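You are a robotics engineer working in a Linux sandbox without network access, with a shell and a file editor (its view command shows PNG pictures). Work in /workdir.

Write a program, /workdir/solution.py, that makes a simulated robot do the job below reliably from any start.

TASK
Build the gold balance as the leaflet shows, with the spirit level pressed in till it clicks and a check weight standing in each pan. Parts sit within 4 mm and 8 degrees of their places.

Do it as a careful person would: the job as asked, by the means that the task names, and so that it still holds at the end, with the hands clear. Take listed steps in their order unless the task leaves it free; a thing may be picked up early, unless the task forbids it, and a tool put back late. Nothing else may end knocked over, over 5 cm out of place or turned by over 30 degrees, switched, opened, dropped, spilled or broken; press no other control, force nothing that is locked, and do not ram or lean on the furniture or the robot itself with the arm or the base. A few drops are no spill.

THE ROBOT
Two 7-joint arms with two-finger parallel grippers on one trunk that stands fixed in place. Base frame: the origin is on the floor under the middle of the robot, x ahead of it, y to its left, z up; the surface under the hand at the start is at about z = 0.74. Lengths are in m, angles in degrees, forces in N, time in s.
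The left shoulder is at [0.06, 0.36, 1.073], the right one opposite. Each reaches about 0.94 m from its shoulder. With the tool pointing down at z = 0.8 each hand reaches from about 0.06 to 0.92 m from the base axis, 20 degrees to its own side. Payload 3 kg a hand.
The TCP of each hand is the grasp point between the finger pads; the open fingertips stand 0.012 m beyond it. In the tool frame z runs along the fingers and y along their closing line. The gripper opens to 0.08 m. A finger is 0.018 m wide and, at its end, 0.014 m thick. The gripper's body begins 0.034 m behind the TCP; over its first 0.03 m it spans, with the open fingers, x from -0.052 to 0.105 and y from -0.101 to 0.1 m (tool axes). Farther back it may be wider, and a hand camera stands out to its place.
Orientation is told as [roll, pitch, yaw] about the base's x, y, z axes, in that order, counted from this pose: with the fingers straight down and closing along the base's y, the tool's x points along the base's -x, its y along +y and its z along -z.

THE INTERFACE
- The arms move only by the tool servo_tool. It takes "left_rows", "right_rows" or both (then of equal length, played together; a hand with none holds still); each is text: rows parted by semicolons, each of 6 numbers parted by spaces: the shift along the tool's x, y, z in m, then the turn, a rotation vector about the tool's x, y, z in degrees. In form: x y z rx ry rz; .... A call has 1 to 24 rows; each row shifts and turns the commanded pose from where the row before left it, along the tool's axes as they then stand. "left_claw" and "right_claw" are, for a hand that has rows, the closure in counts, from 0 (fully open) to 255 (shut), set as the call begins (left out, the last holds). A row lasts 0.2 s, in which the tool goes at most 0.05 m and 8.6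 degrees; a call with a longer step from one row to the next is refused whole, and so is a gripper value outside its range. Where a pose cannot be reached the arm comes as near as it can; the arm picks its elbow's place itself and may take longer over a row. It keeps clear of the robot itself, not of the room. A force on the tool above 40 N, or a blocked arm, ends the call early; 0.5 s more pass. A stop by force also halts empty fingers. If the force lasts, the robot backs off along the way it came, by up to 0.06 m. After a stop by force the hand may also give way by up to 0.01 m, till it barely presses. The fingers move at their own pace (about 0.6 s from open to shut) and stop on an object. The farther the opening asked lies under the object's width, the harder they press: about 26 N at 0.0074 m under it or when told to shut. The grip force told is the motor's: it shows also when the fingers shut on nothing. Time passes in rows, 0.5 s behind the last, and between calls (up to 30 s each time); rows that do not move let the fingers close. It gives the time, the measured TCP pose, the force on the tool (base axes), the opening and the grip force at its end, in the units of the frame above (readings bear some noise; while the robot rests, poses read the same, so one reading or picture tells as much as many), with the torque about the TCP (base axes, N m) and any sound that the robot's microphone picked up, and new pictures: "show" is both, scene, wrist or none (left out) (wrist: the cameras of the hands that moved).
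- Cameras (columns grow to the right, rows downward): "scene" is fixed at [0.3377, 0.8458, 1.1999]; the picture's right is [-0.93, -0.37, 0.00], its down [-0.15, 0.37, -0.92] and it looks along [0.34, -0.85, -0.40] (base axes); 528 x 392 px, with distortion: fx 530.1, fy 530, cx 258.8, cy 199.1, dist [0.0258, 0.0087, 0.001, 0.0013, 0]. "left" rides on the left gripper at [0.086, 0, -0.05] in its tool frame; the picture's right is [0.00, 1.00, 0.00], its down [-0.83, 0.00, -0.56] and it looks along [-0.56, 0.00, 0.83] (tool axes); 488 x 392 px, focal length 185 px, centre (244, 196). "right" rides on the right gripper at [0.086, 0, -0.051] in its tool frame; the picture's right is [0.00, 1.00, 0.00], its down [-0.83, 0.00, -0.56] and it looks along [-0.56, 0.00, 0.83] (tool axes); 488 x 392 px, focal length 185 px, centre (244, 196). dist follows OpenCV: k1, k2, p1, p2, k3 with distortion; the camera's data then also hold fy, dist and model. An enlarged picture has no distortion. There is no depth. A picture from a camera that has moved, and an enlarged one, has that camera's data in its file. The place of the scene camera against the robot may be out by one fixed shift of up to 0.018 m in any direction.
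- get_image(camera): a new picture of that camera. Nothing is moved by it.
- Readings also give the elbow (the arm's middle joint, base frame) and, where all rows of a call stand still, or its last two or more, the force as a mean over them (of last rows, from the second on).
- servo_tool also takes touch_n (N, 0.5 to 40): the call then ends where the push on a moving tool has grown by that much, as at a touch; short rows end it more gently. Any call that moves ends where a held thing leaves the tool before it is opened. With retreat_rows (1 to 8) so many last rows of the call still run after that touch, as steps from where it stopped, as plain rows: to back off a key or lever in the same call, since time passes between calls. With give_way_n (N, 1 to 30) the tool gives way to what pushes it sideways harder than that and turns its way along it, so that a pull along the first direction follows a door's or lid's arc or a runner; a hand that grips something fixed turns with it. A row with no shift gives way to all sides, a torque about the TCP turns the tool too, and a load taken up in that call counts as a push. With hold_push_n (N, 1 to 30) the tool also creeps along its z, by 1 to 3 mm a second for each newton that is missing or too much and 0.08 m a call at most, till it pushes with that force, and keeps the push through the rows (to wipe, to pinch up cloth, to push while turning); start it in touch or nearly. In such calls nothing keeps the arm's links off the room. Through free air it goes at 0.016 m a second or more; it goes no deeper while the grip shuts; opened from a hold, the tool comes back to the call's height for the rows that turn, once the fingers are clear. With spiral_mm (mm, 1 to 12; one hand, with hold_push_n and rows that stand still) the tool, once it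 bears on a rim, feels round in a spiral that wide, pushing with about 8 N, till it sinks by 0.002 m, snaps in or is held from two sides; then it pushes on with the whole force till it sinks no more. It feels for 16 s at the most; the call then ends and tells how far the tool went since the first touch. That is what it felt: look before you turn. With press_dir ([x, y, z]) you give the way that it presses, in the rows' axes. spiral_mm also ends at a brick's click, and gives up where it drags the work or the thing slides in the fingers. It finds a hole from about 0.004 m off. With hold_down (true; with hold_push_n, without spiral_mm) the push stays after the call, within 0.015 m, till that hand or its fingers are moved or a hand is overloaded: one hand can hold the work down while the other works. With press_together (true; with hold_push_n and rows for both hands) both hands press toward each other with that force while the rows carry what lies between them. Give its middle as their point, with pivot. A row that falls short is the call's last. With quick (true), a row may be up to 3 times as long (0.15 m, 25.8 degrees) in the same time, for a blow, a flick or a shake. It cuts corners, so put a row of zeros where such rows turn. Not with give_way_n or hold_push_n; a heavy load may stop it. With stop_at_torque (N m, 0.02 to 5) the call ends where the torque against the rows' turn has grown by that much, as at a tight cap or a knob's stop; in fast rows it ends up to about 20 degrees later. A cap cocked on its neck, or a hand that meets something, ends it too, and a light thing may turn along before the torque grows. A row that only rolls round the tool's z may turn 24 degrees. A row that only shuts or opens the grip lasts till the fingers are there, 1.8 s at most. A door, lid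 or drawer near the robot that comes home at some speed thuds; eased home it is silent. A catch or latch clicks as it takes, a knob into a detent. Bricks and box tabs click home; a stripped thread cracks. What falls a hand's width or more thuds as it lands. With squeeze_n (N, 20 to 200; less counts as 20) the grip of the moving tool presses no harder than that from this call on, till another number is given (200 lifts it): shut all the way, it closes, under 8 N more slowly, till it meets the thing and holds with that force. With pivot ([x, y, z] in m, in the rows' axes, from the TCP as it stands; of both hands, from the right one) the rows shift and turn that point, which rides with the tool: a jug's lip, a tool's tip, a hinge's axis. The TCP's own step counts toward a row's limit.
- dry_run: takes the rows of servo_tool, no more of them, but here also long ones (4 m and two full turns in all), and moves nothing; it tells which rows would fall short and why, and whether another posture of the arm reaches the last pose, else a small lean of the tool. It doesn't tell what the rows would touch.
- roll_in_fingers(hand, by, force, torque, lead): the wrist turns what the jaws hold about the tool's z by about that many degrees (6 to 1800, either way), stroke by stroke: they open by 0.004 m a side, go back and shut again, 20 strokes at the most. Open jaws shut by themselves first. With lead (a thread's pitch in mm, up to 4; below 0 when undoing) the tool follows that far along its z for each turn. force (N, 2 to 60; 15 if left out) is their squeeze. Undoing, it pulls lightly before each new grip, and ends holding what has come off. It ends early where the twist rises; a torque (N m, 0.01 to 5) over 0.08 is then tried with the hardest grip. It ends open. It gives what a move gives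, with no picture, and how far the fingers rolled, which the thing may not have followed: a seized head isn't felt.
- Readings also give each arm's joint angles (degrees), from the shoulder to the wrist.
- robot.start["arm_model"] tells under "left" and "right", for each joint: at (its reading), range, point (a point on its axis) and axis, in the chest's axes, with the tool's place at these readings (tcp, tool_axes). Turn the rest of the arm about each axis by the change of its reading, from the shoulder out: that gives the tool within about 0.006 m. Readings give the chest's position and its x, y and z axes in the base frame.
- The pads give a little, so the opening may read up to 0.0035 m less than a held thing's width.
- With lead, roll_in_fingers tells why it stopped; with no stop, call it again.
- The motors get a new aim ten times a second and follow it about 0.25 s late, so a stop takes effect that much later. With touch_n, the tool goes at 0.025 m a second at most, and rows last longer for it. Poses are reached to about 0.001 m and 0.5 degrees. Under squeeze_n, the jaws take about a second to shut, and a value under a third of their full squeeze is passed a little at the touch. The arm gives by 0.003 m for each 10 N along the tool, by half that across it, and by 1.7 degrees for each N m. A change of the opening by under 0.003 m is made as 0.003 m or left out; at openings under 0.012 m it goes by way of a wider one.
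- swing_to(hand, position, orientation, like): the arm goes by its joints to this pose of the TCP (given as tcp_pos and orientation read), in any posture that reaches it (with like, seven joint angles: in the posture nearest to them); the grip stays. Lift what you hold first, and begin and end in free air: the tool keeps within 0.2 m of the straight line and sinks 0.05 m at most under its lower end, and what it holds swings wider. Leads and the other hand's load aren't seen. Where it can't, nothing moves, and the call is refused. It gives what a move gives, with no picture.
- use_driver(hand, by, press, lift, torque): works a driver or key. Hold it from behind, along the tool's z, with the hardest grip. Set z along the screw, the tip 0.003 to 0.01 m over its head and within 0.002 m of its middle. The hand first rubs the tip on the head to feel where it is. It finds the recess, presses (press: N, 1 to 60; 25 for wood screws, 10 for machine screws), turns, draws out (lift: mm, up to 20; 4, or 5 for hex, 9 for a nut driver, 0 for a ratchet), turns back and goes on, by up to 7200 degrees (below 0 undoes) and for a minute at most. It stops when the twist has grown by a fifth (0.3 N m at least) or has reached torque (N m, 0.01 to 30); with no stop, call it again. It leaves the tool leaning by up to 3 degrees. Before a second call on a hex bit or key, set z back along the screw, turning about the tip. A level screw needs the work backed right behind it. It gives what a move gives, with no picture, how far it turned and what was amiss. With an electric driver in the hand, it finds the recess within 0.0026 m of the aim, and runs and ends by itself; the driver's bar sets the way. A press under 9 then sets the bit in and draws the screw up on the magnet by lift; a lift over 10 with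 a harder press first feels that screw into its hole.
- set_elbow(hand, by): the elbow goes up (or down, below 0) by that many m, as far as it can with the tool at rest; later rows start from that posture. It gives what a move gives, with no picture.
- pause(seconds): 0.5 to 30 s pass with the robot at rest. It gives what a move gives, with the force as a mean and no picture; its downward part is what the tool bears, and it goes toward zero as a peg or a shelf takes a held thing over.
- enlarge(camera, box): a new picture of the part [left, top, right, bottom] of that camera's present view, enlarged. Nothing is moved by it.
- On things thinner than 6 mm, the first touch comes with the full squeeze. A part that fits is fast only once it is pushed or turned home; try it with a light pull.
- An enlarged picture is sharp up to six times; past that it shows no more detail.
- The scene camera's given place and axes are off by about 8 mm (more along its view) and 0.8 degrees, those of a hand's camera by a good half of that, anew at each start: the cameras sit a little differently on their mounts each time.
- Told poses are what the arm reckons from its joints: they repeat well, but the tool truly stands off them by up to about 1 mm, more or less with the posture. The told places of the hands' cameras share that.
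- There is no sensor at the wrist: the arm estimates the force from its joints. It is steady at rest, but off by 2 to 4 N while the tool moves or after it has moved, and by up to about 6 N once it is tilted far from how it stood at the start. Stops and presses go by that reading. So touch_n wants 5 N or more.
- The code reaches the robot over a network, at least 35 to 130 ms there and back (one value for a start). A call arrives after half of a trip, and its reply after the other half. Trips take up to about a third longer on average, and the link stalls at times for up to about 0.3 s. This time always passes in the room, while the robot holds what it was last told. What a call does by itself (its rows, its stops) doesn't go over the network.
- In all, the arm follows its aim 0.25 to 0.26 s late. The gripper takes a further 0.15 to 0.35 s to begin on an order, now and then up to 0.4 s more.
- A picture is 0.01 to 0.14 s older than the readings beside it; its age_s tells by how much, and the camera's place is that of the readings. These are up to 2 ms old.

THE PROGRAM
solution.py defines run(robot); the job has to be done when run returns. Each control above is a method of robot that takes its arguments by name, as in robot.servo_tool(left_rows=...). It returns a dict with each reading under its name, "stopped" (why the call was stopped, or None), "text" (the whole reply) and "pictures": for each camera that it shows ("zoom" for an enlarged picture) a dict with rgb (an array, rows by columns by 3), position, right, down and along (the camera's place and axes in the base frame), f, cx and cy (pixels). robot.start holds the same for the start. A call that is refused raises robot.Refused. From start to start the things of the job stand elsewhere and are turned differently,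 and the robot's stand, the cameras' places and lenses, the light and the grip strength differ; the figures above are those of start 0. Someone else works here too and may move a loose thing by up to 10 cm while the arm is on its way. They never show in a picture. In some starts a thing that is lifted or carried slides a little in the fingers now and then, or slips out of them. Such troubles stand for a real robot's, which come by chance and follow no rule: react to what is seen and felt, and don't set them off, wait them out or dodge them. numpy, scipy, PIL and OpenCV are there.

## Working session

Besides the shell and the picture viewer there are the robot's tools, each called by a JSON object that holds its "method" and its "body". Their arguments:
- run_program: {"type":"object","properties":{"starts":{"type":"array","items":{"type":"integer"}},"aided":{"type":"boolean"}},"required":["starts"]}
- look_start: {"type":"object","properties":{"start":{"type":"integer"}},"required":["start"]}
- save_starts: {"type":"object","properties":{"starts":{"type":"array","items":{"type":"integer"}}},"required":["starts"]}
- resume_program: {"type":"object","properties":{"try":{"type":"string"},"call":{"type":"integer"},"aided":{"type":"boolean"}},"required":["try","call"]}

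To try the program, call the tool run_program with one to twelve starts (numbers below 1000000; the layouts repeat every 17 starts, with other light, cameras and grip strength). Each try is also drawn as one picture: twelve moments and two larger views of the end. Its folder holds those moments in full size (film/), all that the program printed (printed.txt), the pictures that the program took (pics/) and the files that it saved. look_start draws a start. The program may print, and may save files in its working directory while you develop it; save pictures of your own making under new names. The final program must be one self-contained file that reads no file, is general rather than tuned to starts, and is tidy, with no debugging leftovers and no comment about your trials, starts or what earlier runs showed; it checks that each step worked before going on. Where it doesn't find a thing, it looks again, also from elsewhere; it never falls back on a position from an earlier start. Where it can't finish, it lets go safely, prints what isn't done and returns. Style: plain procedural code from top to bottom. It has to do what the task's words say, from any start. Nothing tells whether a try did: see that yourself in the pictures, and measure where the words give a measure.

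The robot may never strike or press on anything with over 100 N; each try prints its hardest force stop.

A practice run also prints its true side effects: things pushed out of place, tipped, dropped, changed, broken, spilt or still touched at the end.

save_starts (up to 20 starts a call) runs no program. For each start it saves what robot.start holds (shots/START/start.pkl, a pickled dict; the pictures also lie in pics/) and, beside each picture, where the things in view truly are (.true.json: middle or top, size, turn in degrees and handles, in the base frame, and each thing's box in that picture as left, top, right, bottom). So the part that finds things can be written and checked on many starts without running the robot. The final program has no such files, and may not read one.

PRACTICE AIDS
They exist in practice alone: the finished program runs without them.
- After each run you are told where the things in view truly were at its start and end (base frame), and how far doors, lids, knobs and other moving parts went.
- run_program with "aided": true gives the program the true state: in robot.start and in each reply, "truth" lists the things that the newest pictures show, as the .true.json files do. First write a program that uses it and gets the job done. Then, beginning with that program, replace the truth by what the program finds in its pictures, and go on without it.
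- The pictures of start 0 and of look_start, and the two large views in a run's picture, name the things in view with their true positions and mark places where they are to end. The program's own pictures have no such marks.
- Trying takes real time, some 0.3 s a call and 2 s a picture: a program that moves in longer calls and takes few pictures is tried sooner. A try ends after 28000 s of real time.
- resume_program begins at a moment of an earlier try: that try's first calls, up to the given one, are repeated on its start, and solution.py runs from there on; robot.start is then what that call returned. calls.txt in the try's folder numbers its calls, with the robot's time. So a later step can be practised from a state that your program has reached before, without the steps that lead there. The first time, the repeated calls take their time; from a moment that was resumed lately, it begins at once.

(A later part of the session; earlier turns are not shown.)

```bash
cd /workdir && cat src/30_fit.py src/35_search.py
```

```text
# ---------------------------------------------------------------- fitting a shape to pictures

def edge_offsets(view, pixels, normals, reach):
    """How far along its normal the likeliest edge lies from each pixel, and how clear it is (0 to 1)."""
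    if 'smooth' not in view:
        view['smooth'] = cv2.GaussianBlur(np.sqrt(view['rgb'].astype(np.float32) + 8), (0, 0), 0.9)
        view['grain'] = float(np.median(norm(view['smooth'][:, 2:] - view['smooth'][:, :-2], axis=2)))
    steps = np.arange(-int(reach) - 3, int(reach) + 4)
    across = pixels[:, None] + steps[:, None] * normals[:, None]
    tangents = normals[:, None, ::-1] * [1, -1]
    colours = sum(sample(view['smooth'], across + k * tangents) for k in (-2, 0, 2)) / 3
    slope = norm(colours[:, 2:] - colours[:, :-2], axis=2)
    before, here, after = slope[:, :-2], slope[:, 1:-1], slope[:, 2:]
    offsets = steps[2:-2] + np.clip(peak_shift(before, here, after), -0.5, 0.5)
    strength = np.maximum(here - 1.2 * view['grain'], 0) * ((here >= before) & (here > after))
    clarity = strength / (strength + 0.35)
    rows, best = np.arange(len(pixels)), (clarity * np.exp(-(offsets / reach) ** 2)).argmax(1)
    return offsets[rows, best], clarity[rows, best]


def edge_readings(shape, where, view, reach, cover):
    """For the shape's edges in one view: points, the way across each edge, its offset, clarity and weight."""
    camera = camera_of(view)
    eye = camera[:3, 3]
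    points, tangents, bounding = outline(shape, apply(inv(where), eye))
    points, tangents = apply(where, points), tangents @ where[:3, :3].T
    pixels = project(view, points)
    keep = in_picture(view, pixels, 5)
    if keep.any():
        keep[keep] = ~hidden_by(list(cover) + view.get('own hand', []), points[keep], eye)
    if not keep.any():
        return np.zeros((0, 9))
    points, tangents, pixels = points[keep], tangents[keep], pixels[keep]
    across = unit(np.cross(tangents, points - eye))
    normals = unit(project(view, points + 0.1 * MM * tangents) - pixels)[:, ::-1] * [1, -1]
    scale = ((project(view, points + 0.1 * MM * across) - pixels) * normals).sum(1) / (0.1 * MM)
    offsets, clarity = edge_offsets(view, pixels, normals, max(1.5, reach * np.median(abs(scale))))
    return np.c_[points, across, offsets * scale / (scale ** 2 + 1), clarity, np.where(bounding[keep], 1.0, 0.25)]


def fit(kind, guess, views, cover=(), slack=(4, 4, 4, 10, 10, 10), reaches=(2, 1.2, 0.7, 0.5), about=None):
    """The pose near the guess at which the shape's edges lie best on those of the views, and how well (0 to 1).

    slack tells how far it may be from the guess, in mm along and degrees about the axes of a frame at its middle,
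    or of the frame given as about."""
    shape, slack = SHAPES[kind], np.r_[np.array(slack[:3]) * MM, np.radians(slack[3:])]
    about = pose(apply(guess, shape['middle'])) if about is None else about
    axes = about[:3, :3]
    change, where, quality = np.zeros(6), guess, 0.0
    for reach in np.repeat(reaches, 2) * MM:
        readings = np.vstack([edge_readings(shape, where, view, reach, cover) for view in views])
        if len(readings) < 12:
            return guess, 0.0
        across, (offsets, clarity, weights) = readings[:, 3:6], readings[:, 6:].T
        rates = np.c_[across @ axes, np.cross(readings[:, :3] - apply(about, change[:3]), across) @ axes]
        stiffness = np.diag(slack ** -2.0)
        if shape['round']:
            spin = np.r_[np.zeros(3), where[:3, 2] @ axes]
            stiffness = stiffness + 1e4 * np.outer(spin, spin)
        step = np.zeros(6)
        for _ in range(4):
            trust = weights * clarity / (1 + ((offsets - rates @ step) / (0.4 * reach)) ** 2) / (0.6 * MM) ** 2
            step = np.linalg.solve(rates.T * trust @ rates + stiffness, rates.T * trust @ offsets - stiffness @ change)
        change += step
        where = about @ nudge(change) @ inv(about) @ guess
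        quality = np.average(clarity * np.exp(-((offsets - rates @ step) / reach) ** 2), weights=weights)
    return where, quality


# ---------------------------------------------------------------- searching pictures for things

def cells_of(points):
    """Indices of points in a height map, whose cells are 1 mm wide."""
    cells = np.rint((points[..., :2] - MAP_CORNER) / MM).astype(int)
    return np.clip(cells[..., 0], 0, MAP_SIZE[0] - 1), np.clip(cells[..., 1], 0, MAP_SIZE[1] - 1)


def table_height():
    return FIXTURES['base'][2, 3] + TABLE_TOP * MM if FIXTURES else TABLE_ABOUT


def height_map(things, under=None):
    """The height of the things, a list of (kind, pose), as seen from above; on the table or on another map."""
    heights = np.full(MAP_SIZE, table_height() if under is None else under, np.float32)
    for kind, where in things:
        for planes, corners in zip(SHAPES[kind]['planes'], SHAPES[kind]['corners']):
            rows, cols = cells_of(apply(where, corners))
            patch = np.s_[rows.min():rows.max() + 1, cols.min():cols.max() + 1]
            x, y = np.mgrid[patch] * MM + MAP_CORNER[:, None, None]
            enters, leaves = ray_spans(planes[None], apply(inv(where), np.dstack([x, y, 0 * x])), where[2, :3])
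            heights[patch] = np.maximum(heights[patch], np.where(enters < leaves, leaves, 0)[..., 0])
    return heights


def ground_map(also=()):
    """The heights on which loose parts may rest, also on some other things; they don't rest on the leaflet's slope."""
    leaflet = height_map([('leaflet', FIXTURES['leaflet'])]) > table_height() + 8 * MM
    return height_map([*FIXTURES.items(), *also]) + np.float32(0.3) * leaflet


def sunk_by(poses, points, heights):
    """For each pose, how far the deepest of the points that ride with it lies under the height map."""
    depths = []
    for some in np.array_split(poses.astype(np.float32), len(poses) // 500 + 1):
        cloud = apply_each(some, points.astype(np.float32))
        depths.append((heights[cells_of(cloud)] - cloud[..., 2]).max(1))
    return np.concatenate(depths)


def set_down(kind, poses, heights):
    """The poses, each raised or lowered till the part rests on the height map."""
    return raised(poses, sunk_by(poses, evenly(SHAPES[kind]['skin'], 100), heights))


def colour_maps(rgb):
    """How much each pixel looks like each material, from 0 to 1."""
    red, green, blue = cv2.split(cv2.GaussianBlur(rgb.astype(np.float32), (0, 0), 1.0) + 6)
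    top = np.maximum(np.maximum(red, green), blue)
    yellow = (np.minimum(red, green) - blue) / top
    mat = ramp((green - (red + blue) / 2) / top, 0.07, 0.13) * ramp(green / red, 0.9, 1.0) * ramp(yellow, 0.45, 0.35)
    grey = ramp((red - blue) / top, 0.4, 0.25) * (1 - 0.7 * mat)
    around = cv2.medianBlur(np.minimum(top, 255).astype(np.uint8), 61) + np.float32(1)
    return dict(mat=mat, grey=grey, brass=ramp(yellow, 0.3, 0.46), red=ramp((red - green) / top, 0.35, 0.5),
                lime=ramp(yellow, 0.25, 0.4) * ramp(green / red, 0.95, 1.05), dark=ramp(top / around, 0.65, 0.4),
                black=grey * ramp(top / around, 0.95, 0.7))


def edge_field(rgb):
    """Thin, sharp edges as vectors whose angle is twice that of the edge's normal and whose length is up to 1."""
    shades = np.sqrt(rgb.astype(np.float32) + 8)
    fine, coarse = (np.gradient(cv2.GaussianBlur(shades, (0, 0), blur), axis=(0, 1)) for blur in (0.8, 3))
    squares = ((fine[1] + 1j * fine[0]) ** 2).sum(2)
    slope, angle = np.sqrt(abs(squares)), np.angle(squares)
    pixels = np.dstack(np.mgrid[:rgb.shape[0], :rgb.shape[1]][::-1])
    across = np.dstack([np.cos(angle / 2), np.sin(angle / 2)])
    ridge = (slope >= sample(slope, pixels + across)) & (slope > sample(slope, pixels - across))
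    strength = np.maximum(slope - norm(np.dstack(coarse), axis=2) - 1.5 * np.median(slope), 0) * ridge
    return np.dstack([np.cos(angle), np.sin(angle)]) * (strength / (strength + 0.12))[..., None]


def silhouette(view, kind, where):
    """The pixels that a thing covers, and a few round them."""
    mask = np.zeros(view['rgb'].shape[:2], np.uint8)
    for corners in SHAPES[kind]['corners']:
        pixels = np.clip(project(view, apply(where, corners)), -9999, 9999)
        cv2.fillConvexPoly(mask, cv2.convexHull(pixels.round().astype(np.int32)), 1)
    return cv2.dilate(mask, np.ones((5, 5))) > 0


def search_maps(view):
    """The view with maps of its materials and of its edges, without the edges of the board and the base."""
    field = edge_field(view['rgb']).astype(np.float32)
    for kind in ('base', 'board'):
        points, tangents, _ = outline(SHAPES[kind], apply(inv(FIXTURES[kind]), camera_of(view)[:3, 3]))
        ends = project(view, apply(FIXTURES[kind], points[:, None] + 2 * MM * tangents[:, None] * [[-1], [1]]))
        cv2.polylines(field, list(ends[in_picture(view, ends[:, 0], -9)].round().astype(np.int32)), False, (0, 0), 2)
    maps = colour_maps(view['rgb']) | {blur: cv2.GaussianBlur(field, (0, 0), blur) * 2.3 * blur for blur in BLURS}
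    busy = cv2.GaussianBlur(norm(field, axis=2), (0, 0), 2)
    bent = cv2.GaussianBlur(norm(field, axis=2), (0, 0), 6) - norm(cv2.GaussianBlur(field, (0, 0), 6), axis=2)
    maps['steel'] = maps['grey'] * ramp(busy, 0.02, 0.09) * ramp(bent, 0.003, 0.02)
    maps['steel'][silhouette(view, 'base', FIXTURES['base'])] *= 0.6
    maps['brass'][silhouette(view, 'label', FIXTURES['base'])] *= 0.3
    return view | maps


def explain_away(views, kind, where):
    """Wipes a thing that was found off the views' maps."""
    for view in views:
        mask = silhouette(view, kind, where)
        for name in ('brass', 'steel', 'black', 'red') + (() if kind == 'leaflet' else BLURS):
            view[name][mask] *= 0.5 if kind == 'leaflet' else 0


def evenly(points, count):
    return points[np.linspace(0, len(points) - 1, count).astype(int)]


@functools.lru_cache(None)
def stencil(kind, polar, azimuth):
    """As seen from a direction: points of a shape's outline, the next points along it, and points in and beside it."""
    shape = SHAPES[kind]
    eye = shape['middle'] + (turn('z', azimuth) @ turn('y', polar + 1))[:3, 2] * 0.33
    points, tangents, bounding = outline(shape, eye)
    picks = evenly(np.repeat(np.arange(len(points)), np.where(bounding, 4, 1)), 36)
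    points, tangents = points[picks], tangents[picks]
    across = unit(np.cross(tangents, points - eye)) * 3.5 * MM
    beside = np.r_[points + across, points - across]
    enters, leaves = ray_spans(shape['planes'], beside, unit(eye - beside))
    outside = evenly(beside[(enters > leaves).all(1)], 14)
    return np.r_[points, points + MM * tangents, shape['inside'], outside].astype(np.float32)


def likeness(kind, poses, views, blur):
    """For each pose, how well the views show the shape's outline and material there (0 to about 0.6)."""
    shape, total, shown = SHAPES[kind], np.zeros(len(poses)), np.zeros(len(poses))
    middles = poses[:, :3, :3] @ shape['middle'] + poses[:, :3, 3]
    for view in views:
        camera = camera_of(view)
        near = np.flatnonzero(in_picture(view, project(view, middles), -max(shape['size']) * view['f']))
        for some in np.array_split(near, len(near) // 4000 + 1) if len(near) else []:
            axes = poses[some, :3, :3]
            sight = unit(np.einsum('nji,nj->ni', axes, camera[:3, 3] - middles[some]))
            azimuth = np.arctan2(sight[:, 1], sight[:, 0])
            if shape['round']:
                axes, azimuth = axes @ Rotation.from_rotvec(np.outer(azimuth, UP)).as_matrix(), 0 * azimuth
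            steps = np.rint(np.degrees([np.arccos(sight[:, 2]), azimuth % (2 * np.pi)]) / [[10], [20]]).astype(int)
            keys, index = np.unique(steps[0] * 100 + steps[1], return_inverse=True)
            points = np.array([stencil(kind, key // 100 * 10, key % 100 * 20) for key in keys])[index]
            local = points @ (axes.transpose(0, 2, 1) @ camera[:3, :3]).astype(np.float32)
            local += ((poses[some, :3, 3] - camera[:3, 3]) @ camera[:3, :3])[:, None]
            pixels = local[..., :2] / local[..., 2:] * np.float32(view['f']) + view['centre'].astype(np.float32)
            on, along, inside, outside = np.split(pixels, [36, 72, 84], 1)
            (u, v), field, seen = np.moveaxis(along - on, 2, 0), sample(view[blur], on), in_picture(view, on)
            edges = (field[..., 0] * (v * v - u * u) - field[..., 1] * 2 * u * v) / (u * u + v * v + 1e-6)
            material = view[MATERIAL[kind]]
            colour = (0.2 + 0.8 * sample(material, inside).mean(1)) * (1 - 0.6 * sample(material, outside).mean(1))
            total[some] += (np.clip(edges, -0.1, 0.8) * seen).mean(1) * colour
            shown[some] += seen.mean(1)
    return total / (shown + 0.6)


def best_apart(kind, poses, scores, count, gap):
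    """The best poses, of which no two are within the gap of each other all over, and few at any one spot."""
    shape = SHAPES[kind]
    probes = shape['middle'] + np.r_[np.diag(shape['size']), -np.diag(shape['size'])] / 2
    order = np.argsort(-scores)[:12000]
    places = (poses[order, :3, :3] @ probes.T + poses[order, :3, 3:])[..., [2, 5] if shape['round'] else slice(6)]
    chosen, crowd = [], np.zeros(len(order))
    while len(order) and len(chosen) < count:
        chosen.append(order[0])
        crowd += norm((places - places[0]).mean(2), axis=1) < 15 * MM
        others = (norm(places - places[0], axis=1).max(1) > gap) & (crowd < count / 4)
        order, places, crowd = order[others], places[others], crowd[others]
    return poses[chosen], scores[chosen]


def improve(kind, poses, views, heights, shift, angles, blur):
    """For each pose, the best of a cloud of poses about it, each resting on the height map."""
    middle = SHAPES[kind]['middle']
    changes = np.r_[np.zeros((1, 5)), np.random.default_rng(len(poses)).normal(size=(79, 5))]
    cloud = np.repeat(poses[:, None], len(changes), 1)
    cloud[..., :3, :3] = Rotation.from_rotvec(changes[:, 2:] * angles, degrees=True).as_matrix() @ cloud[..., :3, :3]
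    cloud[..., :3, 3] += (poses[:, None, :3, :3] - cloud[..., :3, :3]) @ middle
    cloud[..., :2, 3] += changes[:, :2] * shift
    cloud = set_down(kind, cloud.reshape(-1, 4, 4), heights)
    scores = likeness(kind, cloud, views, blur)
    best = scores.reshape(len(poses), -1).argmax(1) + np.arange(len(poses)) * len(changes)
    return cloud[best], scores[best]


def poses_at(kind, spots, rest, yaws):
    """Poses that rest in one way, at each yaw, with the shape's middle over each spot."""
    turns = np.array([turn('z', yaw) @ rest @ pose(-SHAPES[kind]['middle']) for yaw in yaws])
    poses = np.repeat(turns[None], len(spots), 0)
    poses[..., :2, 3] += spots[:, None, :2]
    return poses.reshape(-1, 4, 4)


def likely_poses(kind, rest, yaws, views, heights, area):
    """Poses of a part that rests in one way, at those spots in an area (x0, x1, y0, y1) that show its material."""
    shape = SHAPES[kind]
    bulk = apply(rest, shape['inside'])[:, 2].mean() - apply(rest, shape['skin'])[:, 2].min()
    spots = np.mgrid[area[0]:area[1]:3.5 * MM, area[2]:area[3]:3.5 * MM].transpose(1, 2, 0)
    points = np.dstack([spots, heights[cells_of(spots)] + bulk])
    total, shown = 0, 0.5
    for view in views:
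        pixels = project(view, points)
        total = total + sample(cv2.GaussianBlur(view[MATERIAL[kind]], (0, 0), 4), pixels) * in_picture(view, pixels)
        shown = shown + in_picture(view, pixels)
    sign = np.where(heights[cells_of(spots)] < heights.min() + 0.2, total / shown, 0)
    sign = sign / (0.1 + ndimage.maximum_filter(sign, 7)) * (sign > 0.12)
    yaws = yaws[:1] if shape['round'] and abs(rest[2, 2]) > 0.999 else yaws
    count = min(70000 // (len(yaws) * len(RESTS[kind])), 4000, (sign > 0).sum())
    return poses_at(kind, spots.reshape(-1, 2)[np.argsort(-sign.ravel())[:count]], rest, yaws)


def holder_places(kind):
    """Where a kind of part can stand in the board's holders, as (pose, depth)."""
    places, depth = HOLDERS.get(kind, ((), 0))
    return [(FIXTURES['board'] @ pose(np.array(place) * MM) @ turn('z', yaw), depth * MM)
            for place in places for yaw in ((0, 180) if kind == 'pillar' else (0,))]


def open_seats(kind):
    """The empty seats for a kind of part that are there so far, as (pose, depth)."""
    return [(seat_pose(name), depth * MM) for name, (wanted, parent, _, depth) in SEATS.items()
            if wanted == kind and name not in SEATED and parent in ('base', *SEATED)]


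def search(kind, views, heights, area):
    """The likeliest poses of a kind of part in an area, with their likeness, best first."""
    step = min(22.5, np.degrees(14 * MM / max(SHAPES[kind]['size'])))
    yaws = np.arange(0, 180 if kind in ('beam', 'collar') else 360, step)
    poses = np.concatenate([likely_poses(kind, rest, yaws, views, heights, area) for rest in RESTS[kind]])
    if len(poses):
        poses = set_down(kind, poses, heights)
        poses, scores = best_apart(kind, poses, likeness(kind, poses, views, BLURS[0]), 60, 8 * MM)
        for count, shift, blur in [(40, 2, BLURS[0]), (24, 1.3, BLURS[1]), (16, 0.8, BLURS[1]), (10, 0.5, BLURS[1])]:
            angles = shift * step * np.array([0.35, 0.35, 0.2])
            poses, scores = best_apart(kind, *improve(kind, poses, views, heights, shift * MM, angles, blur), count, 5 * MM)
    held = np.array([place for place, _ in holder_places(kind) + open_seats(kind)]).reshape(-1, 4, 4)
    held = held[((held[:, :2, 3] > area[::2]) & (held[:, :2, 3] < area[1::2])).all(1)]
    favour = np.r_[np.ones(len(poses)), np.full(len(held), 3 if kind == 'plate' else 1.5)]
    scores = likeness(kind, np.r_[poses, held], views, BLURS[1]) * favour
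    return best_apart(kind, np.r_[poses, held], scores, 12, 5 * MM)


def find_board(views):
    """The pose of the job board, from the outline of its green mat."""
    height = TABLE_ABOUT + (BOARD_TOP - TABLE_TOP) * MM
    x, y = np.mgrid[0.2:1.1:2 * MM, -0.7:0.7:2 * MM]
    points, green, shown = np.dstack([x, y, 0 * x + height]), 0, 1e-3
    for view in views:
        pixels = project(view, points)
        green = green + sample(colour_maps(view['rgb'])['mat'], pixels) * in_picture(view, pixels)
        shown = shown + in_picture(view, pixels)
    mat = ndimage.binary_opening(green / shown > 0.5, iterations=2)
    labels, count = ndimage.label(ndimage.binary_dilation(mat, iterations=12))
    if not count:
        return None
    mat &= labels == np.bincount(labels.ravel())[1:].argmax() + 1
    centre, sides, angle = cv2.minAreaRect(points[mat][:, :2].astype(np.float32))
    if abs(np.sort(sides) - SHAPES['board']['size'][:2]).max() > 0.04:
        return None
    middle = SHAPES['board']['middle']
    return pose((*centre, height)) @ turn('z', (angle + 45) % 90 - 45) @ pose((-middle[0], -middle[1], -BOARD_TOP * MM))


def find_leaflet(views):
    """The pose of the leaflet behind the board, and its likeness."""
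    base = FIXTURES['base']
    spots = apply(base, np.mgrid[0.15:0.4:6 * MM, -0.3:0.3:6 * MM, 0:1].reshape(3, -1).T)
    poses = poses_at('leaflet', spots, RESTS['leaflet'][0], np.arange(-27, 28, 3))
    poses[:, 2, 3] = table_height()
    poses, scores = best_apart('leaflet', poses, likeness('leaflet', poses, views, 2.5), 20, 10 * MM)
    for shift, blur in [(4, 2.5), (2, 2.5), (1, 1.2)]:
        poses, scores = improve('leaflet', poses, views, height_map([]), shift * MM, [0, 0, shift / 3], blur)
    return poses[scores.argmax()], scores.max()


def find_parts(kinds, views, heights, area, ruled_out=()):
    """Finds a part for each of the kinds, look-alikes together; gives (kind, pose, likeness) for those that show."""
    found = []
    for group in LOOK_ALIKES:
        wanted = [kind for kind in kinds if kind in group]
        sites = []
        for kind in dict.fromkeys(wanted):
            for where, score in zip(*search(kind, views, heights, area)):
                middle = apply(where, SHAPES[kind]['middle'])
                if any(norm((middle - spot)[:2]) < 15 * MM for spot in ruled_out):
                    continue
                apart = max(17 * MM, 0.45 * max(SHAPES[kind]['size'][:2]))
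                site = next((site for site in sites if norm((site['middle'] - middle)[:2]) < apart), None)
                if site is None:
                    sites.append(site := dict(middle=middle))
                site.setdefault(kind, (kind, where, score))
        table = [[site.get(kind, (kind, None, 0)) for site in sites] for kind in wanted]
        scores = np.array([[entry[2] for entry in row] for row in table]).reshape(len(wanted), len(sites))
        for row, col in zip(*linear_sum_assignment(scores, maximize=True)):
            if scores[row, col] > 0.06:
                found.append(table[row][col])
                explain_away(views, *table[row][col][:2])
    return found


def sign_of(kind, where, maps):
    """How far the spots that tell a part's ends apart show as they should (-1 to 1; 0 where none can be seen)."""
    total, weight = 0.0, 0.05
    for (colour, places, facing), view in itertools.product(SIGNS.get(kind, ()), maps):
        points = apply(where, np.array(places) * MM)
        square = ramp(unit(camera_of(view)[:3, 3] - points.mean(0)) @ where[:3, :3] @ facing, 0.2 + 0.25 * (colour == 'dark'), 0.7)
        total += square * (2 * sample(view[colour], project(view, points)[None]).mean() - 1)
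        weight += square
    return total / weight


def end_for_end(kind, where):
    middle = SHAPES[kind]['middle']
    return where @ pose(middle) @ turn('z' if kind == 'plate' else 'y', 180) @ pose(-middle)


def squared_up(kind, where):
    """The pose turned about the part's middle till its axis is exactly upright, level or upside down."""
    middle, axis = SHAPES[kind]['middle'], where[:3, 2]
    direction = UP * np.sign(axis[2]) if abs(axis[2]) > 0.7 else unit(axis * [1, 1, 0])
    return turned_onto(where @ pose(middle), 2, direction) @ pose(-middle)


def best_fit(guesses, views, maps, cover):
    """Fits each guess, a (kind, pose), to close views, and then poses near the best. Gives kind, pose and merit."""
    results = []

    def try_out(kind, guess):
        where, quality = fit(kind, guess, views, cover, reaches=(2.5, 1.3, 0.7, 0.5))
        results.append((kind, where, quality + 0.15 * sign_of(kind, where, maps)))
        if kind in ('level', 'post', 'plate', 'weight') and quality > 0.3:
            where, quality = fit(kind, end_for_end(kind, where), views, cover, reaches=(1.3, 0.7, 0.5))
            results.append((kind, where, quality + 0.15 * sign_of(kind, where, maps)))

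    for kind, guess in guesses:
        try_out(kind, guess)
    for axis, lean in itertools.product('yx', (4, -4)):
        kind, where, merit = max(results, key=lambda result: result[2])
        if merit < 0.85:
            try_out(guesses[0][0], guesses[0][1] @ turn(axis, lean))
            try_out(kind, where @ turn(axis, lean))
            try_out(kind, where @ pose((0, 0, lean * 0.75 * MM)) @ turn(axis, lean / 2))
    return max(results, key=lambda result: result[2])


def close_maps(views, point):
    """Search maps of close views, at the scale of the survey's."""
    scales = [view['f'] * MM / norm(camera_of(view)[:3, 3] - point) for view in views]
    return [search_maps(shrunk(view, max(1.0, scale / 1.6))) for view, scale in zip(views, scales)]


def identify(kinds, guesses, views, cover):
    """Which of the kinds the close views show near the first guess, a (kind, pose); with its pose and merit."""
    middle = apply(guesses[0][1], SHAPES[guesses[0][0]]['middle'])
    maps, parts = close_maps(views, middle), [thing for thing in cover if thing[0] not in FIXTURES]
    for kind, where in parts:
        explain_away(maps, kind, where)
    heights = ground_map(parts if middle[2] > FIXTURES['base'][2, 3] + 60 * MM else ())
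    guesses = guesses + [(guesses[0][0], squared_up(*guesses[0]))]
    for kind in kinds:
        poses, scores = search(kind, maps, heights, (middle[:2, None] + [-22 * MM, 22 * MM]).ravel())
        guesses += [(kind, where) for where in poses[:2]] + [(kind, squared_up(kind, where)) for where in poses[:1]]
    return best_fit(guesses, views, maps, cover)
```

```bash
cd /workdir && cat src/40_calib.py src/50_move.py; cat dev/hooks.py dev/load.py
```

```text
# ---------------------------------------------------------------- camera calibration

def vein_matches(views, base, height, search):
    """Pixel pairs of the same patches of marble in the first view and in each other view."""
    step, half = 0.4 * MM, 25
    x, y = np.meshgrid(np.arange(-75 * MM, 75 * MM, step), np.arange(-155 * MM, 155 * MM, step))
    grid = apply(base, np.dstack([x, y, 0 * x]))
    grid[..., 2] = height
    flats = []
    for view in views:
        pixels = project(view, grid)
        grey = sample(cv2.cvtColor(view['rgb'], cv2.COLOR_RGB2GRAY).astype(np.float32), pixels)
        veins = cv2.GaussianBlur(grey, (0, 0), 1.2) - cv2.GaussianBlur(grey, (0, 0), 6)
        flats.append((np.tanh(veins / 8), in_picture(view, pixels), pixels))
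    plain = (abs(x) < 48 * MM) & (abs(y) < 128 * MM) & flats[0][1]
    for hole_x, hole_y in [(0, 90 * MM), (0, -90 * MM), (0, 0), (-30 * MM, 0)]:
        plain &= np.hypot(x - hole_x, y - hole_y) > 13 * MM
    reach = int(search / step)
    matches = []
    for row, col in itertools.product(range(0, x.shape[0], 18), range(0, x.shape[1], 18)):
        patch = np.s_[row - half:row + half + 1, col - half:col + half + 1]
        if min(row, col) < half + reach or not plain[patch].all():
            continue
        window = np.s_[row - half - reach:row + half + reach + 1, col - half - reach:col + half + reach + 1]
        for index, (flat, shown, pixels) in enumerate(flats[1:], 1):
            likeness = cv2.matchTemplate(flat[window], flats[0][0][patch], cv2.TM_CCOEFF_NORMED)
            i, j = np.unravel_index(likeness.argmax(), likeness.shape)
            if likeness[i, j] < 0.65 or not (0 < i < likeness.shape[0] - 1 and 0 < j < likeness.shape[1] - 1):
                continue
            r, c = row - reach + i, col - reach + j
            if shown[r - half:r + half + 1, c - half:c + half + 1].all():
                spot = [[[c + peak_shift(*likeness[i, j - 1:j + 2]), r + peak_shift(*likeness[i - 1:i + 2, j])]]]
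                matches.append([index, *flats[0][2][row, col], *sample(pixels, np.array(spot))[0, 0]])
    return np.array(matches).reshape(-1, 5)


def peak_shift(before, peak, after):
    return 0.5 * (after - before) / np.maximum(2 * peak - before - after, 1e-9)


def solve_mount(views, base):
    """Sets the camera's mount so that the marble lies alike in all views; gives its height and the misfit."""
    hand = views[0]['hand']
    guess = np.r_[np.zeros(6), base[2, 3]]

    def misfits(values, matches):
        fix = nudge(values)
        gaps = [values[:6] / [50, 50, 50, 100, 100, 100]]
        first = on_level(views[0], matches[:, 1:3], values[6], views[0]['told'] @ fix)
        for index, view in enumerate(views):
            own = matches[:, 0] == index
            gaps.append((on_level(view, matches[own, 3:], values[6], view['told'] @ fix) - first[own])[:, :2].ravel())
        return np.concatenate(gaps) / MM

    for search, scale in [(24 * MM, 1.0), (8 * MM, 0.4), (2.5 * MM, 0.3)]:
        MOUNT_FIX[hand] = nudge(guess)
        matches = vein_matches(views, base, guess[6], search)
        for loss in ('soft_l1', 'cauchy'):
            guess = least_squares(misfits, guess, args=(matches,), loss=loss, f_scale=scale, x_scale=0.01).x
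    MOUNT_FIX[hand] = nudge(guess)
    used = (np.bincount(matches[:, 0].astype(int), minlength=len(views)) >= 4).sum()
    return guess[6], np.median(abs(misfits(guess, matches))) * MM if used >= 4 else np.inf


# ---------------------------------------------------------------- where a hand can be

def things(*but):
    """All that stands on the table, as (kind, pose), but for some parts."""
    parts = [part for part in LOOSE + list(SEATED.values()) if not any(part is other for other in but)]
    return list(FIXTURES.items()) + [(part['kind'], part['pose']) for part in parts]


def seat_pose(name):
    """Where a step's part belongs, going by where the part under it is or will be."""
    parent, place = SEATS[name][1:3]
    under = FIXTURES['base'] if parent == 'base' else SEATED[parent]['pose'] if parent in SEATED else seat_pose(parent)
    return pose(apply(under, np.array(place) * MM), FIXTURES['base'][:3, :3])


def skyline(load=None):
    """The heights to keep above on the way: any part that is still loose might stand anywhere."""
    kinds = [SEATS[name][0] for name in SEATS if name not in SEATED]
    tallest = max((SHAPES[kind]['size'][2] for kind in kinds), default=0)
    return np.maximum(widened(height_map(things(load)), 14), table_height() + tallest + 7 * MM)


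def tool_pose(hand):
    angles = Rotation.from_euler('xyz', READINGS[hand + '_orientation'], degrees=True)
    return pose(READINGS[hand + '_tcp_pos'] + ARM_FIX[hand], angles.as_matrix()) @ DOWN


def bearing(hand, positions):
    """The direction in which positions lie from the shoulder, in degrees."""
    ahead, left, _ = np.moveaxis(positions - SHOULDER[hand], -1, 0)
    return np.degrees(np.arctan2(left, ahead))


def attitudes(hand, tools):
    """How tools lean from straight down (rotation vectors) and are twisted from the arm's bearing, in degrees."""
    pointing = tools[:, :3, 2]
    leans = unit(np.cross(-UP, pointing)) * np.degrees(np.arccos(np.clip(-pointing[:, 2:], -1, 1)))
    closing = Rotation.from_rotvec(-leans, degrees=True).apply(tools[:, :3, 1])
    twists = np.degrees(np.arctan2(-closing[:, 0], closing[:, 1])) - bearing(hand, tools[:, :3, 3])
    return leans, (twists + 135) % 360 - 135


def stances(hand, positions, leans, twists):
    """Tool poses from their positions and attitudes."""
    yaws = Rotation.from_rotvec(np.outer(twists + bearing(hand, positions), UP), degrees=True)
    tools = np.tile(np.eye(4), (len(positions), 1, 1))
    tools[:, :3, :3] = (Rotation.from_rotvec(leans, degrees=True) * yaws).as_matrix() @ DOWN[:3, :3]
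    tools[:, :3, 3] = positions
    return tools


def wrist_states(hand, tools):
    """For an arm with its elbow up: its reach to spare, and how far its wrist is bent down and twisted, in degrees."""
    pointing = tools[:, :3, 2]
    forearm = flange = tools[:, :3, 3] - FLANGE_LENGTH * pointing - SHOULDER[hand]
    for _ in range(3):
        radial = unit(forearm - (forearm * pointing).sum(1, keepdims=True) * pointing)
        wrist = flange - WRIST_OFFSET * radial
        reach, ahead = norm(wrist, axis=1, keepdims=True), unit(wrist * [1, 1, 0])
        sag = np.arccos(np.clip((reach ** 2 + FOREARM ** 2 - UPPER_ARM ** 2) / (2 * FOREARM * reach), -1, 1))
        slope = np.arcsin(wrist[:, 2:] / reach) - sag - FOREARM_KINK
        forearm = ahead * np.cos(slope) + UP * np.sin(slope)
    along = (flange * pointing).sum(1)
    spare = UPPER_ARM + FOREARM - np.hypot(along, norm(flange - along[:, None] * pointing, axis=1) - WRIST_OFFSET)
    bend = np.degrees(np.arctan2(-pointing[:, 2], (pointing * ahead).sum(1)) + slope[:, 0])
    x, y, _ = np.einsum('ni,nij->jn', radial, tools[:, :3, :3])
    return spare, bend, np.degrees(np.arctan2(-y, -x))


def strain(hand, tools):
    """What it costs the arm to take the poses: infinite beyond its reach or its wrist's range, or near the wall."""
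    leans, twists = attitudes(hand, tools)
    spare, bend, wrist_twists = wrist_states(hand, tools)
    off_middle = abs(twists + (wrist_twists - twists + 180) % 360 - 180 - 45)
    aside = abs(tools[:, 1, 3] - FLANGE_LENGTH * tools[:, 1, 2] - FIXTURES['base'][1, 3])
    cost = (norm(leans, axis=1) / 30) ** 2 + 0.3 * abs(twists) / 90 + 2 * ramp(spare, 0.05, 0.004) ** 2
    cost += 4 * ramp(off_middle, 120, 175) + 1.5 * ramp(bend, 20, 0)
    possible = (spare > 0.004) & (abs(twists - 45) < 155) & (norm(leans, axis=1) < 55) & (aside < 0.49)
    return np.where(possible, cost, np.inf)


def widened(heights, mm):
    return cv2.dilate(heights, cv2.getStructuringElement(cv2.MORPH_ELLIPSE, (2 * mm + 1, 2 * mm + 1)))


def finger_poses(opening):
    return [side @ pose((0, opening / 2, 0)) for side in (UPRIGHT, turn('z', 180))]


def finger_skin(opening):
    return np.vstack([apply(finger, SHAPES['finger']['skin']) for finger in finger_poses(opening)])


# ---------------------------------------------------------------- moving

def between(hand, start, end, step=0.04, degrees=7.5):
    """Poses on the straight way to the end, twisting the way that the wrist's range allows."""
    positions = np.array([start[:3, 3], end[:3, 3]])
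    leans, twists = attitudes(hand, np.array([start, end]))
    ends = np.c_[positions, leans, twists + bearing(hand, positions)]
    change = ends[1] - ends[0]
    count = int(max(norm(change[:3]) / step, (norm(change[3:6]) + abs(change[6])) / degrees)) + 1
    values = np.linspace(ends[0], ends[1], count + 1)[1:]
    return list(stances(hand, values[:, :3], values[:, 3:6], values[:, 6] - bearing(hand, values[:, :3])))


def rows_along(poses):
    steps = [inv(start) @ end for start, end in zip(poses, poses[1:])]
    rows = [[*step[:3, 3], *np.degrees(rotation_vector(step))] for step in steps]
    return ';'.join(' '.join(f'{value:.6f}' for value in row) for row in rows)


def call(robot, control, **arguments):
    """Works a control and keeps its readings; a refusal counts as a stop."""
    try:
        READINGS.update(control(**arguments))
    except robot.Refused as refusal:
        READINGS.update(stopped=str(refusal), text=str(refusal))


def raise_elbow(robot, hand):
    """Brings the elbow back up if it has swung out to the side."""
    if abs(READINGS[hand + '_joint angles'][2]) > 28:
        call(robot, robot.set_elbow, hand=hand, by=0.3)
        dev_note('ELBOW', hand, READINGS[hand + '_joint angles'])  #dev


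def move(robot, routes, settle=0, opening=None, **options):
    """Takes each hand along its route, a list of poses, then rests for some rows. Gives why it stopped, or None."""
    paths = {hand: [AIM[hand]] for hand in routes}
    for hand, route in routes.items():
        for goal in route:
            paths[hand] += between(hand, paths[hand][-1], goal)
        if opening is not None:
            options[hand + '_claw'] = int(np.clip(round(255 * (1 - opening / 0.08)), 0, 255))
    length = max(map(len, paths.values())) + settle
    for first in range(0, length - 1, 24):
        rows = {hand + '_rows': rows_along((path + path[-1:] * length)[:length][first:first + 25])
                for hand, path in paths.items()}
        call(robot, robot.servo_tool, **rows, **options)
        dev_call(rows, options)  #dev
        if READINGS['stopped']:
            break
    for hand, path in paths.items():
        miss = six_of(inv(path[-1]) @ tool_pose(hand))
        astray = READINGS['stopped'] or 'hold_push_n' in options or norm(miss[:3]) > 4 * MM or norm(miss[3:]) > 0.03
        AIM[hand] = path[-1] @ nudge(miss * (1 if astray else 0.25 if settle else 0))
    return READINGS['stopped']


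def riders(opening, load=None, hold=None):
    """Points all over a hand and the part that it holds, in the tool's frame."""
    points = np.r_[SHAPES['hand']['skin'], finger_skin(opening)]
    return points if load is None else np.r_[points, apply(hold, SHAPES[load['kind']]['skin'])]


def route_to(hand, start, goal, points, heights):
    """A way up, across and down, no higher than the points that ride with the tool need to clear the heights."""
    tools = np.array([start] + between(hand, start, goal, 0.01, 4))
    height = (tools[:, 2, 3] + sunk_by(tools, points, heights)).max() + 16 * MM
    return [raised(tool, max(0, height - tool[2, 3])) for tool in (start, goal)] + [goal]


def park(robot, hand):
    """Takes a hand up and back to its own side, unless it is there."""
    goal = pose((0.43, 0.03 + 0.4 * SIDE[hand], table_height() + 0.36)) @ DOWN
    if abs(AIM[hand] - goal).max() > 0.03:
        raise_elbow(robot, hand)
        move(robot, {hand: [raised(AIM[hand], max(0, table_height() + 0.27 - AIM[hand][2, 3])), goal]})


def make_way_for(robot, hand):
    park(robot, HANDS[1 - HANDS.index(hand)])
    raise_elbow(robot, hand)


def in_reach(robot, hand, route):
    """Whether the arm can go from where it is through these poses."""
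    make_way_for(robot, hand)
    path = [AIM[hand]]
    for goal in route:
        path += between(hand, path[-1], goal, 0.3, 60)
    try:
        return 'fall short' not in robot.dry_run(**{hand + '_rows': rows_along(path[:25])})['text']
    except robot.Refused:
        return False


def travel(robot, hand, goal, load=None, hold=None, settle=3, opening=None):
    """Takes a hand to a pose, with the other hand out of the way. Gives whether it got there."""
    make_way_for(robot, hand)
    route = route_to(hand, AIM[hand], goal, riders(READINGS[hand + '_grip_width'], load, hold), skyline(load))
    stopped = move(robot, {hand: route}, settle, opening)
    miss = six_of(inv(goal) @ tool_pose(hand))
    return not stopped and norm(miss[:3]) < 5 * MM and np.degrees(norm(miss[3:])) < 2.5


# ---------------------------------------------------------------- looking

def enlarged(robot, hand, centre, half):
    """A view of the part of the hand camera's picture about a pixel, half being half its width."""
    size = np.array(LENS[hand]['rgb'].shape[1::-1])
    half = np.clip(half, size[0] / 12 + 1, size[0] / 2) * size / size[0]
    centre = np.clip(centre, half, size - half)
    reply = robot.enlarge(camera=hand, box=[int(round(edge)) for edge in (*(centre - half), *(centre + half))])
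    fingers = [('finger', tool_pose(hand) @ finger) for finger in finger_poses(READINGS[hand + '_grip_width'])]
    return dev_view(make_view(hand, reply['pictures']['zoom']) | {'own hand': fingers}, reply)  #dev
    return make_view(hand, reply['pictures']['zoom']) | {'own hand': fingers}


def view_of(robot, hand, point, span):
    """A view from where the hand is, that shows about that far to each side of a point."""
    camera = tool_pose(hand) @ LENS[hand]['mount'] @ MOUNT_FIX[hand]
    half = LENS[hand]['f'] * span / apply(inv(camera), point)[2]
    return enlarged(robot, hand, project(LENS[hand], point, camera), half)


def viewpoint(hand, point, twist, heights, lean=0, roll=0):
    """A free pose with about that attitude from which the hand looks at a point, and its cost."""
    choices = np.array(list(itertools.product((0, 8, 16, 24, 32), (-40, -20, 0, 20, 40))))
    ahead = unit((point - SHOULDER[hand]) * [1, 1, 0])
    leans = (lean + choices[:, :1]) * np.cross(ahead, UP) + roll * ahead
    tools = stances(hand, np.tile(point, (len(choices), 1)), leans, twist + choices[:, 1]) @ pose((0, 0, -85 * MM))
    lifts = np.maximum(sunk_by(tools, riders(0.08), heights) + 16 * MM, 0)
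    tools = raised(tools, lifts)
    costs = strain(hand, tools) + lifts / 0.04 + (choices[:, 1] / 25) ** 2
    return tools[costs.argmin()], costs.min()


def look_at(robot, kind, where, twists, hand=None):
    """Close views of a part from several sides, by the hand that has the best view unless one is named."""
    point, heights = apply(where, SHAPES[kind]['middle']), skyline()
    stands = {hand: [viewpoint(hand, point, twist, heights) for twist in twists] for hand in HANDS}
    hand = hand or min(HANDS, key=lambda hand: sum(min(cost, 99) for _, cost in stands[hand]) - SIDE[hand] * point[1])
    if attitudes(hand, AIM[hand][None])[1][0] > np.mean(twists):
        stands[hand].reverse()
    views = []
    for tool, cost in stands[hand]:
        if np.isfinite(cost):
            travel(robot, hand, tool, opening=0.08)
            views.append(view_of(robot, hand, point, max(48 * MM, 0.55 * max(SHAPES[kind]['size']) + 20 * MM)))
    return views


def survey(robot, opening=0.08):
    """Wide views of the whole table, by both hands at once; each time from other places."""
    for hand in HANDS:
        park(robot, hand)
    number = next(SURVEY_NUMBERS)
    back, aside = 0.035 * abs(np.sin(2.4 * number)), 0.035 * np.sin(1.7 * number)
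    depth, middle = FIXTURES['board'][:2, 3] if FIXTURES else (0.7, 0)
    views = []
    for row, (ahead, lean) in enumerate([(depth - 0.2, 0), (depth - 0.055, 0), (min(depth + 0.09, 0.79), 10)]):
        for step in range(4)[::-1 if row % 2 else 1]:
            offsets = np.clip(np.array([0.405, -0.06]) - 0.115 * step + aside, -0.405, 0.405)
            tools = [pose((ahead - back, middle + y, table_height() + 0.26)) @ turn('y', -lean) @ DOWN for y in offsets]
            move(robot, {hand: [tool] for hand, tool in zip(HANDS, tools)}, 3, opening)
            views += [enlarged(robot, hand, LENS[hand]['centre'] * [1, 0.6], 122) for hand in HANDS]
        for hand in HANDS:
            raise_elbow(robot, hand)
    return views




# ================= development only
import pickle, time, traceback
DEV = dict(views=[], truth={}, t0=time.time(), log=[], start=None)
NAMES={'balance pillar':'pillar','gold balance beam':'beam','index plate':'plate','red pointer':'pointer','guide post':'post','trim collar':'collar','pan carrier':'carrier','brass pan':'pan','check weight':'weight','spirit level':'level','balance base':'base'}
def _f(v):
    if isinstance(v,np.ndarray) and v.shape==(4,4): return '<%s %s>'%(_f(v[:3,3]*1000),_f(np.degrees(rotation_vector(v))))
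    if isinstance(v,(np.ndarray,list,tuple)): return '['+' '.join(_f(x) for x in v)+']'
    if isinstance(v,(float,np.floating)): return ('%.4f' if abs(v)<0.1 and False else '%.2f' if abs(v)<3 else '%.1f')%v
    return str(v)
def dev_note(*a):
    DEV['log'].append(' '.join(_f(x) for x in a))
def dev_view(view, reply):
    v={k:x for k,x in view.items()}; v['rgb']=cv2.imencode('.jpg',view['rgb'],[cv2.IMWRITE_JPEG_QUALITY,97,cv2.IMWRITE_JPEG_SAMPLING_FACTOR,cv2.IMWRITE_JPEG_SAMPLING_FACTOR_444])[1]
    v['truth']=reply.get('truth'); v['tool']=tool_pose(view['hand']); v['things']=things(); v['width']=READINGS[view['hand']+'_grip_width']
    DEV['last']=reply.get('truth') or []
    view['n']=len(DEV['views']); DEV['views'].append(v); return view
def _true(kind,where):
    c=apply(where,SHAPES[kind]['middle']); T=[t for t in DEV.get('last',[]) if NAMES.get(t['name'])==kind]
    if not T: return ''
    t=min(T,key=lambda t:norm(c-t['centre'])); return 'err%s tilt %.0f/%s'%(_f((c-t['centre'])*1000),degrees_between(where[:3,2],UP),t['tilt'])
def dev_call(rows,options):
    for h in HANDS:
        if h+'_rows' in rows:
            j=READINGS[h+'_joint angles']; e=READINGS[h+'_elbow']
            if abs(j[2])>40 or abs(j[4])>100 or abs(j[6])>160 or abs(e[1])>0.5: dev_note('  posture',h,np.round(j).astype(int),'elbow',e)
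    if READINGS['t']>3600 or time.time()-DEV['t0']>3600: raise TimeoutError('dev limit')
    if len(DEV['log'])!=DEV.get('written'): open('log.txt','w').write('\n'.join(DEV['log'])); DEV['written']=len(DEV['log'])
    r=READINGS; extra=[l for l in r['text'].split('\n') if l.split(':')[0] not in KEYS and 'mean force' not in l and 'joints allow' not in l and 'stops so far' not in l]
    if r['stopped'] or extra:
        dev_note('  call',{k:v for k,v in options.items() if k!='press_dir'},'|',' / '.join(extra).replace('the force on the tool changed by as much as was asked','touch').split('; the commanded')[0].replace('stopped in row','row')[:260])
KEYS={'t','chest position','chest axes','stopped_'}|{h+'_'+k for h in HANDS for k in ['tcp_pos','orientation','ft_force','moment','grip_width','gripper_force','joint angles','elbow']}
def dev_found(found):
    dev_note('found@%d'%len(DEV['views']),' '.join('%s%.0f(%.0f,%.0f,t%.0f)'%(k[:3],s*100,*apply(p,SHAPES[k]['middle'])[:2]*1000,degrees_between(p[:3,2],UP)) for k,p,s in found))
def dev_located(guess,kind,where,merit,views):
    if not views: return dev_note('NO VIEWS',kind,where)
    DEV['views'][views[-1]['n']]['located']=(guess,kind,where,merit,[v['n'] for v in views])
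    dev_note('located@%d'%views[0]['n'],views[0]['hand'],guess[0],kind,merit,apply(where,SHAPES[kind]['middle'])*1000,_true(kind,where))
def dev_hand(kind,tool,hold,fits):
    best=max(fits,key=lambda e:e[0])[1]
    DEV['views'][-1]['inhand']=(kind,tool,hold,best,fits[2][1])
    m=SHAPES[kind]['middle']
    def d(w): return _f(np.r_[(apply(inv(tool)@w,m)-apply(hold,m))*1000,np.degrees(rotation_vector(inv(tool)@w@inv(hold)))[1]])
    dev_note('inhand@%d'%(len(DEV['views'])-1),[q for q,_ in fits],d(best),'prior',_true(kind,tool@hold),'fit',_true(kind,best))
def dev_plan(part,plan):
    if plan is None: return dev_note('NO PLAN',part['kind'],part['pose'])
    def a(t):
        l,w=attitudes(plan['hand'],t[None]); return 'lean%.0f tw%.0f'%(norm(l),w[0])
    dev_note('plan',plan['part']['kind'],plan['hand'],'final' if plan['onto'] else 'STOP '+_f((plan['goal'][:3,3]*1000).round().astype(int))+' t%.0f'%degrees_between(plan['goal'][:3,2],UP),plan['cost'],'w%.0f'%(plan['width']*1000),'grip',(plan['grip'][:3,3]*1000).round().astype(int),a(plan['pick']),'->',a(plan['goal']@plan['grip']),'short%.0f'%(plan['short']*1000) if plan['short'] else '')
_run=run
def run(robot):
    try: _run(robot)
    except Exception: dev_note(traceback.format_exc()); print(traceback.format_exc()[-300:])
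    dev_note('END',READINGS['t'],'real',time.time()-DEV['t0'],'cpu',time.process_time())
    open('log.txt','w').write('\n'.join(DEV['log']))
    pickle.dump(dict(views=DEV['views'],fix=MOUNT_FIX,arm=ARM_FIX,fixtures=FIXTURES,seated=SEATED,loose=LOOSE,lens={h:{k:v for k,v in LENS[h].items() if k!='rgb'} for h in LENS}),open('dev.pkl','wb'))
import glob,pickle,sys,os,time,json
sys.path.insert(0,'/workdir/dev')
from sheet import sheet
for _f in sorted(glob.glob('/workdir/src/*.py')): exec(compile(open(_f).read(),_f,'exec'))
exec(open('/workdir/dev/hooks.py').read())
np.set_printoptions(precision=2,suppress=True,linewidth=200)
def truth(s):
    seen={}
    for c in ['scene','left','right']:
        for t in json.load(open(f'/workdir/shots/{s%17}/pics/000_{c}.true.json'))['things']: seen[(t['name'],tuple(t['centre']))]=t
    return list(seen.values())
def true_base(s):
    return pose(np.array([t for t in truth(s) if t['name']=='red pointer'][0]['centre'])*[1,1,0]+[0.075,-0.26,0.773])
NAMES={'balance pillar':'pillar','gold balance beam':'beam','index plate':'plate','red pointer':'pointer','guide post':'post','trim collar':'collar','pan carrier':'carrier','brass pan':'pan','check weight':'weight','spirit level':'level'}
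def draw(view,things,scale=1,col=(255,0,255)):
    im=cv2.resize(view['rgb'],None,fx=scale,fy=scale,interpolation=cv2.INTER_CUBIC)
    for kind,T in things:
        p,t,b=outline(SHAPES[kind],apply(inv(T),camera_of(view)[:3,3]))
        for (u,v),k in zip((project(view,apply(T,p))+0.5)*scale-0.5,b):
            if abs(u)<5000 and abs(v)<5000: cv2.circle(im,(int(u*16),int(v*16)),14,col if k else (0,255,255),-1,cv2.LINE_AA,4)
    return im
def at_middle(kind,c,R=np.eye(4)):
    return pose(c)@R@pose(-SHAPES[kind]['middle'])
def calib_from(L,s):
    for h in HANDS:
        V=[make_view(h,l[4]) for l in L if l[0]=='calib' and l[1]==h]
        MOUNT_FIX[h]=np.eye(4)
        W=[make_view(h,l[4]) for l in L if l[0]=='survey' and l[1]==h]
        W=[v for v in W if in_picture(v,project(v,apply(true_base(s),np.array([[0,0.05 if h=='left' else -0.05,0]]))))[0]]
        z,m,g,M,res=solve_mount([V[2]]+V[:2]+V[3:]+W,true_base(s))
        idx=np.sort(M[:,0]); print(s,h,round(z*1000,2),round(m*1000,3),g[:3]*1000,np.degrees(g[3:6]),np.array([norm(np.median(res[idx==i],0)) for i in np.unique(idx)]))
def load_run(s,fix=True):
    L=pickle.load(open(glob.glob(f'/workdir/runs/00[78]_start{s}/log.pkl')[0],'rb'))
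    F=pickle.load(open('/workdir/dev/fixes.pkl','rb'))[s]
    for h in HANDS: MOUNT_FIX[h]=F[h] if fix else np.eye(4)
    return L
STARTS=[0,1,2,3,5,6,7,10,12,13,14,15,16]

def load_dev(run):
    D=pickle.load(open(f'/workdir/runs/{run}/dev.pkl','rb'))
    MOUNT_FIX.update(D['fix']); ARM_FIX.update(D['arm']); FIXTURES.clear(); FIXTURES.update(D['fixtures'])
    return D
def V(D,n):
    v=dict(D['views'][n]); v['rgb']=cv2.imdecode(v['rgb'],1); return v
```

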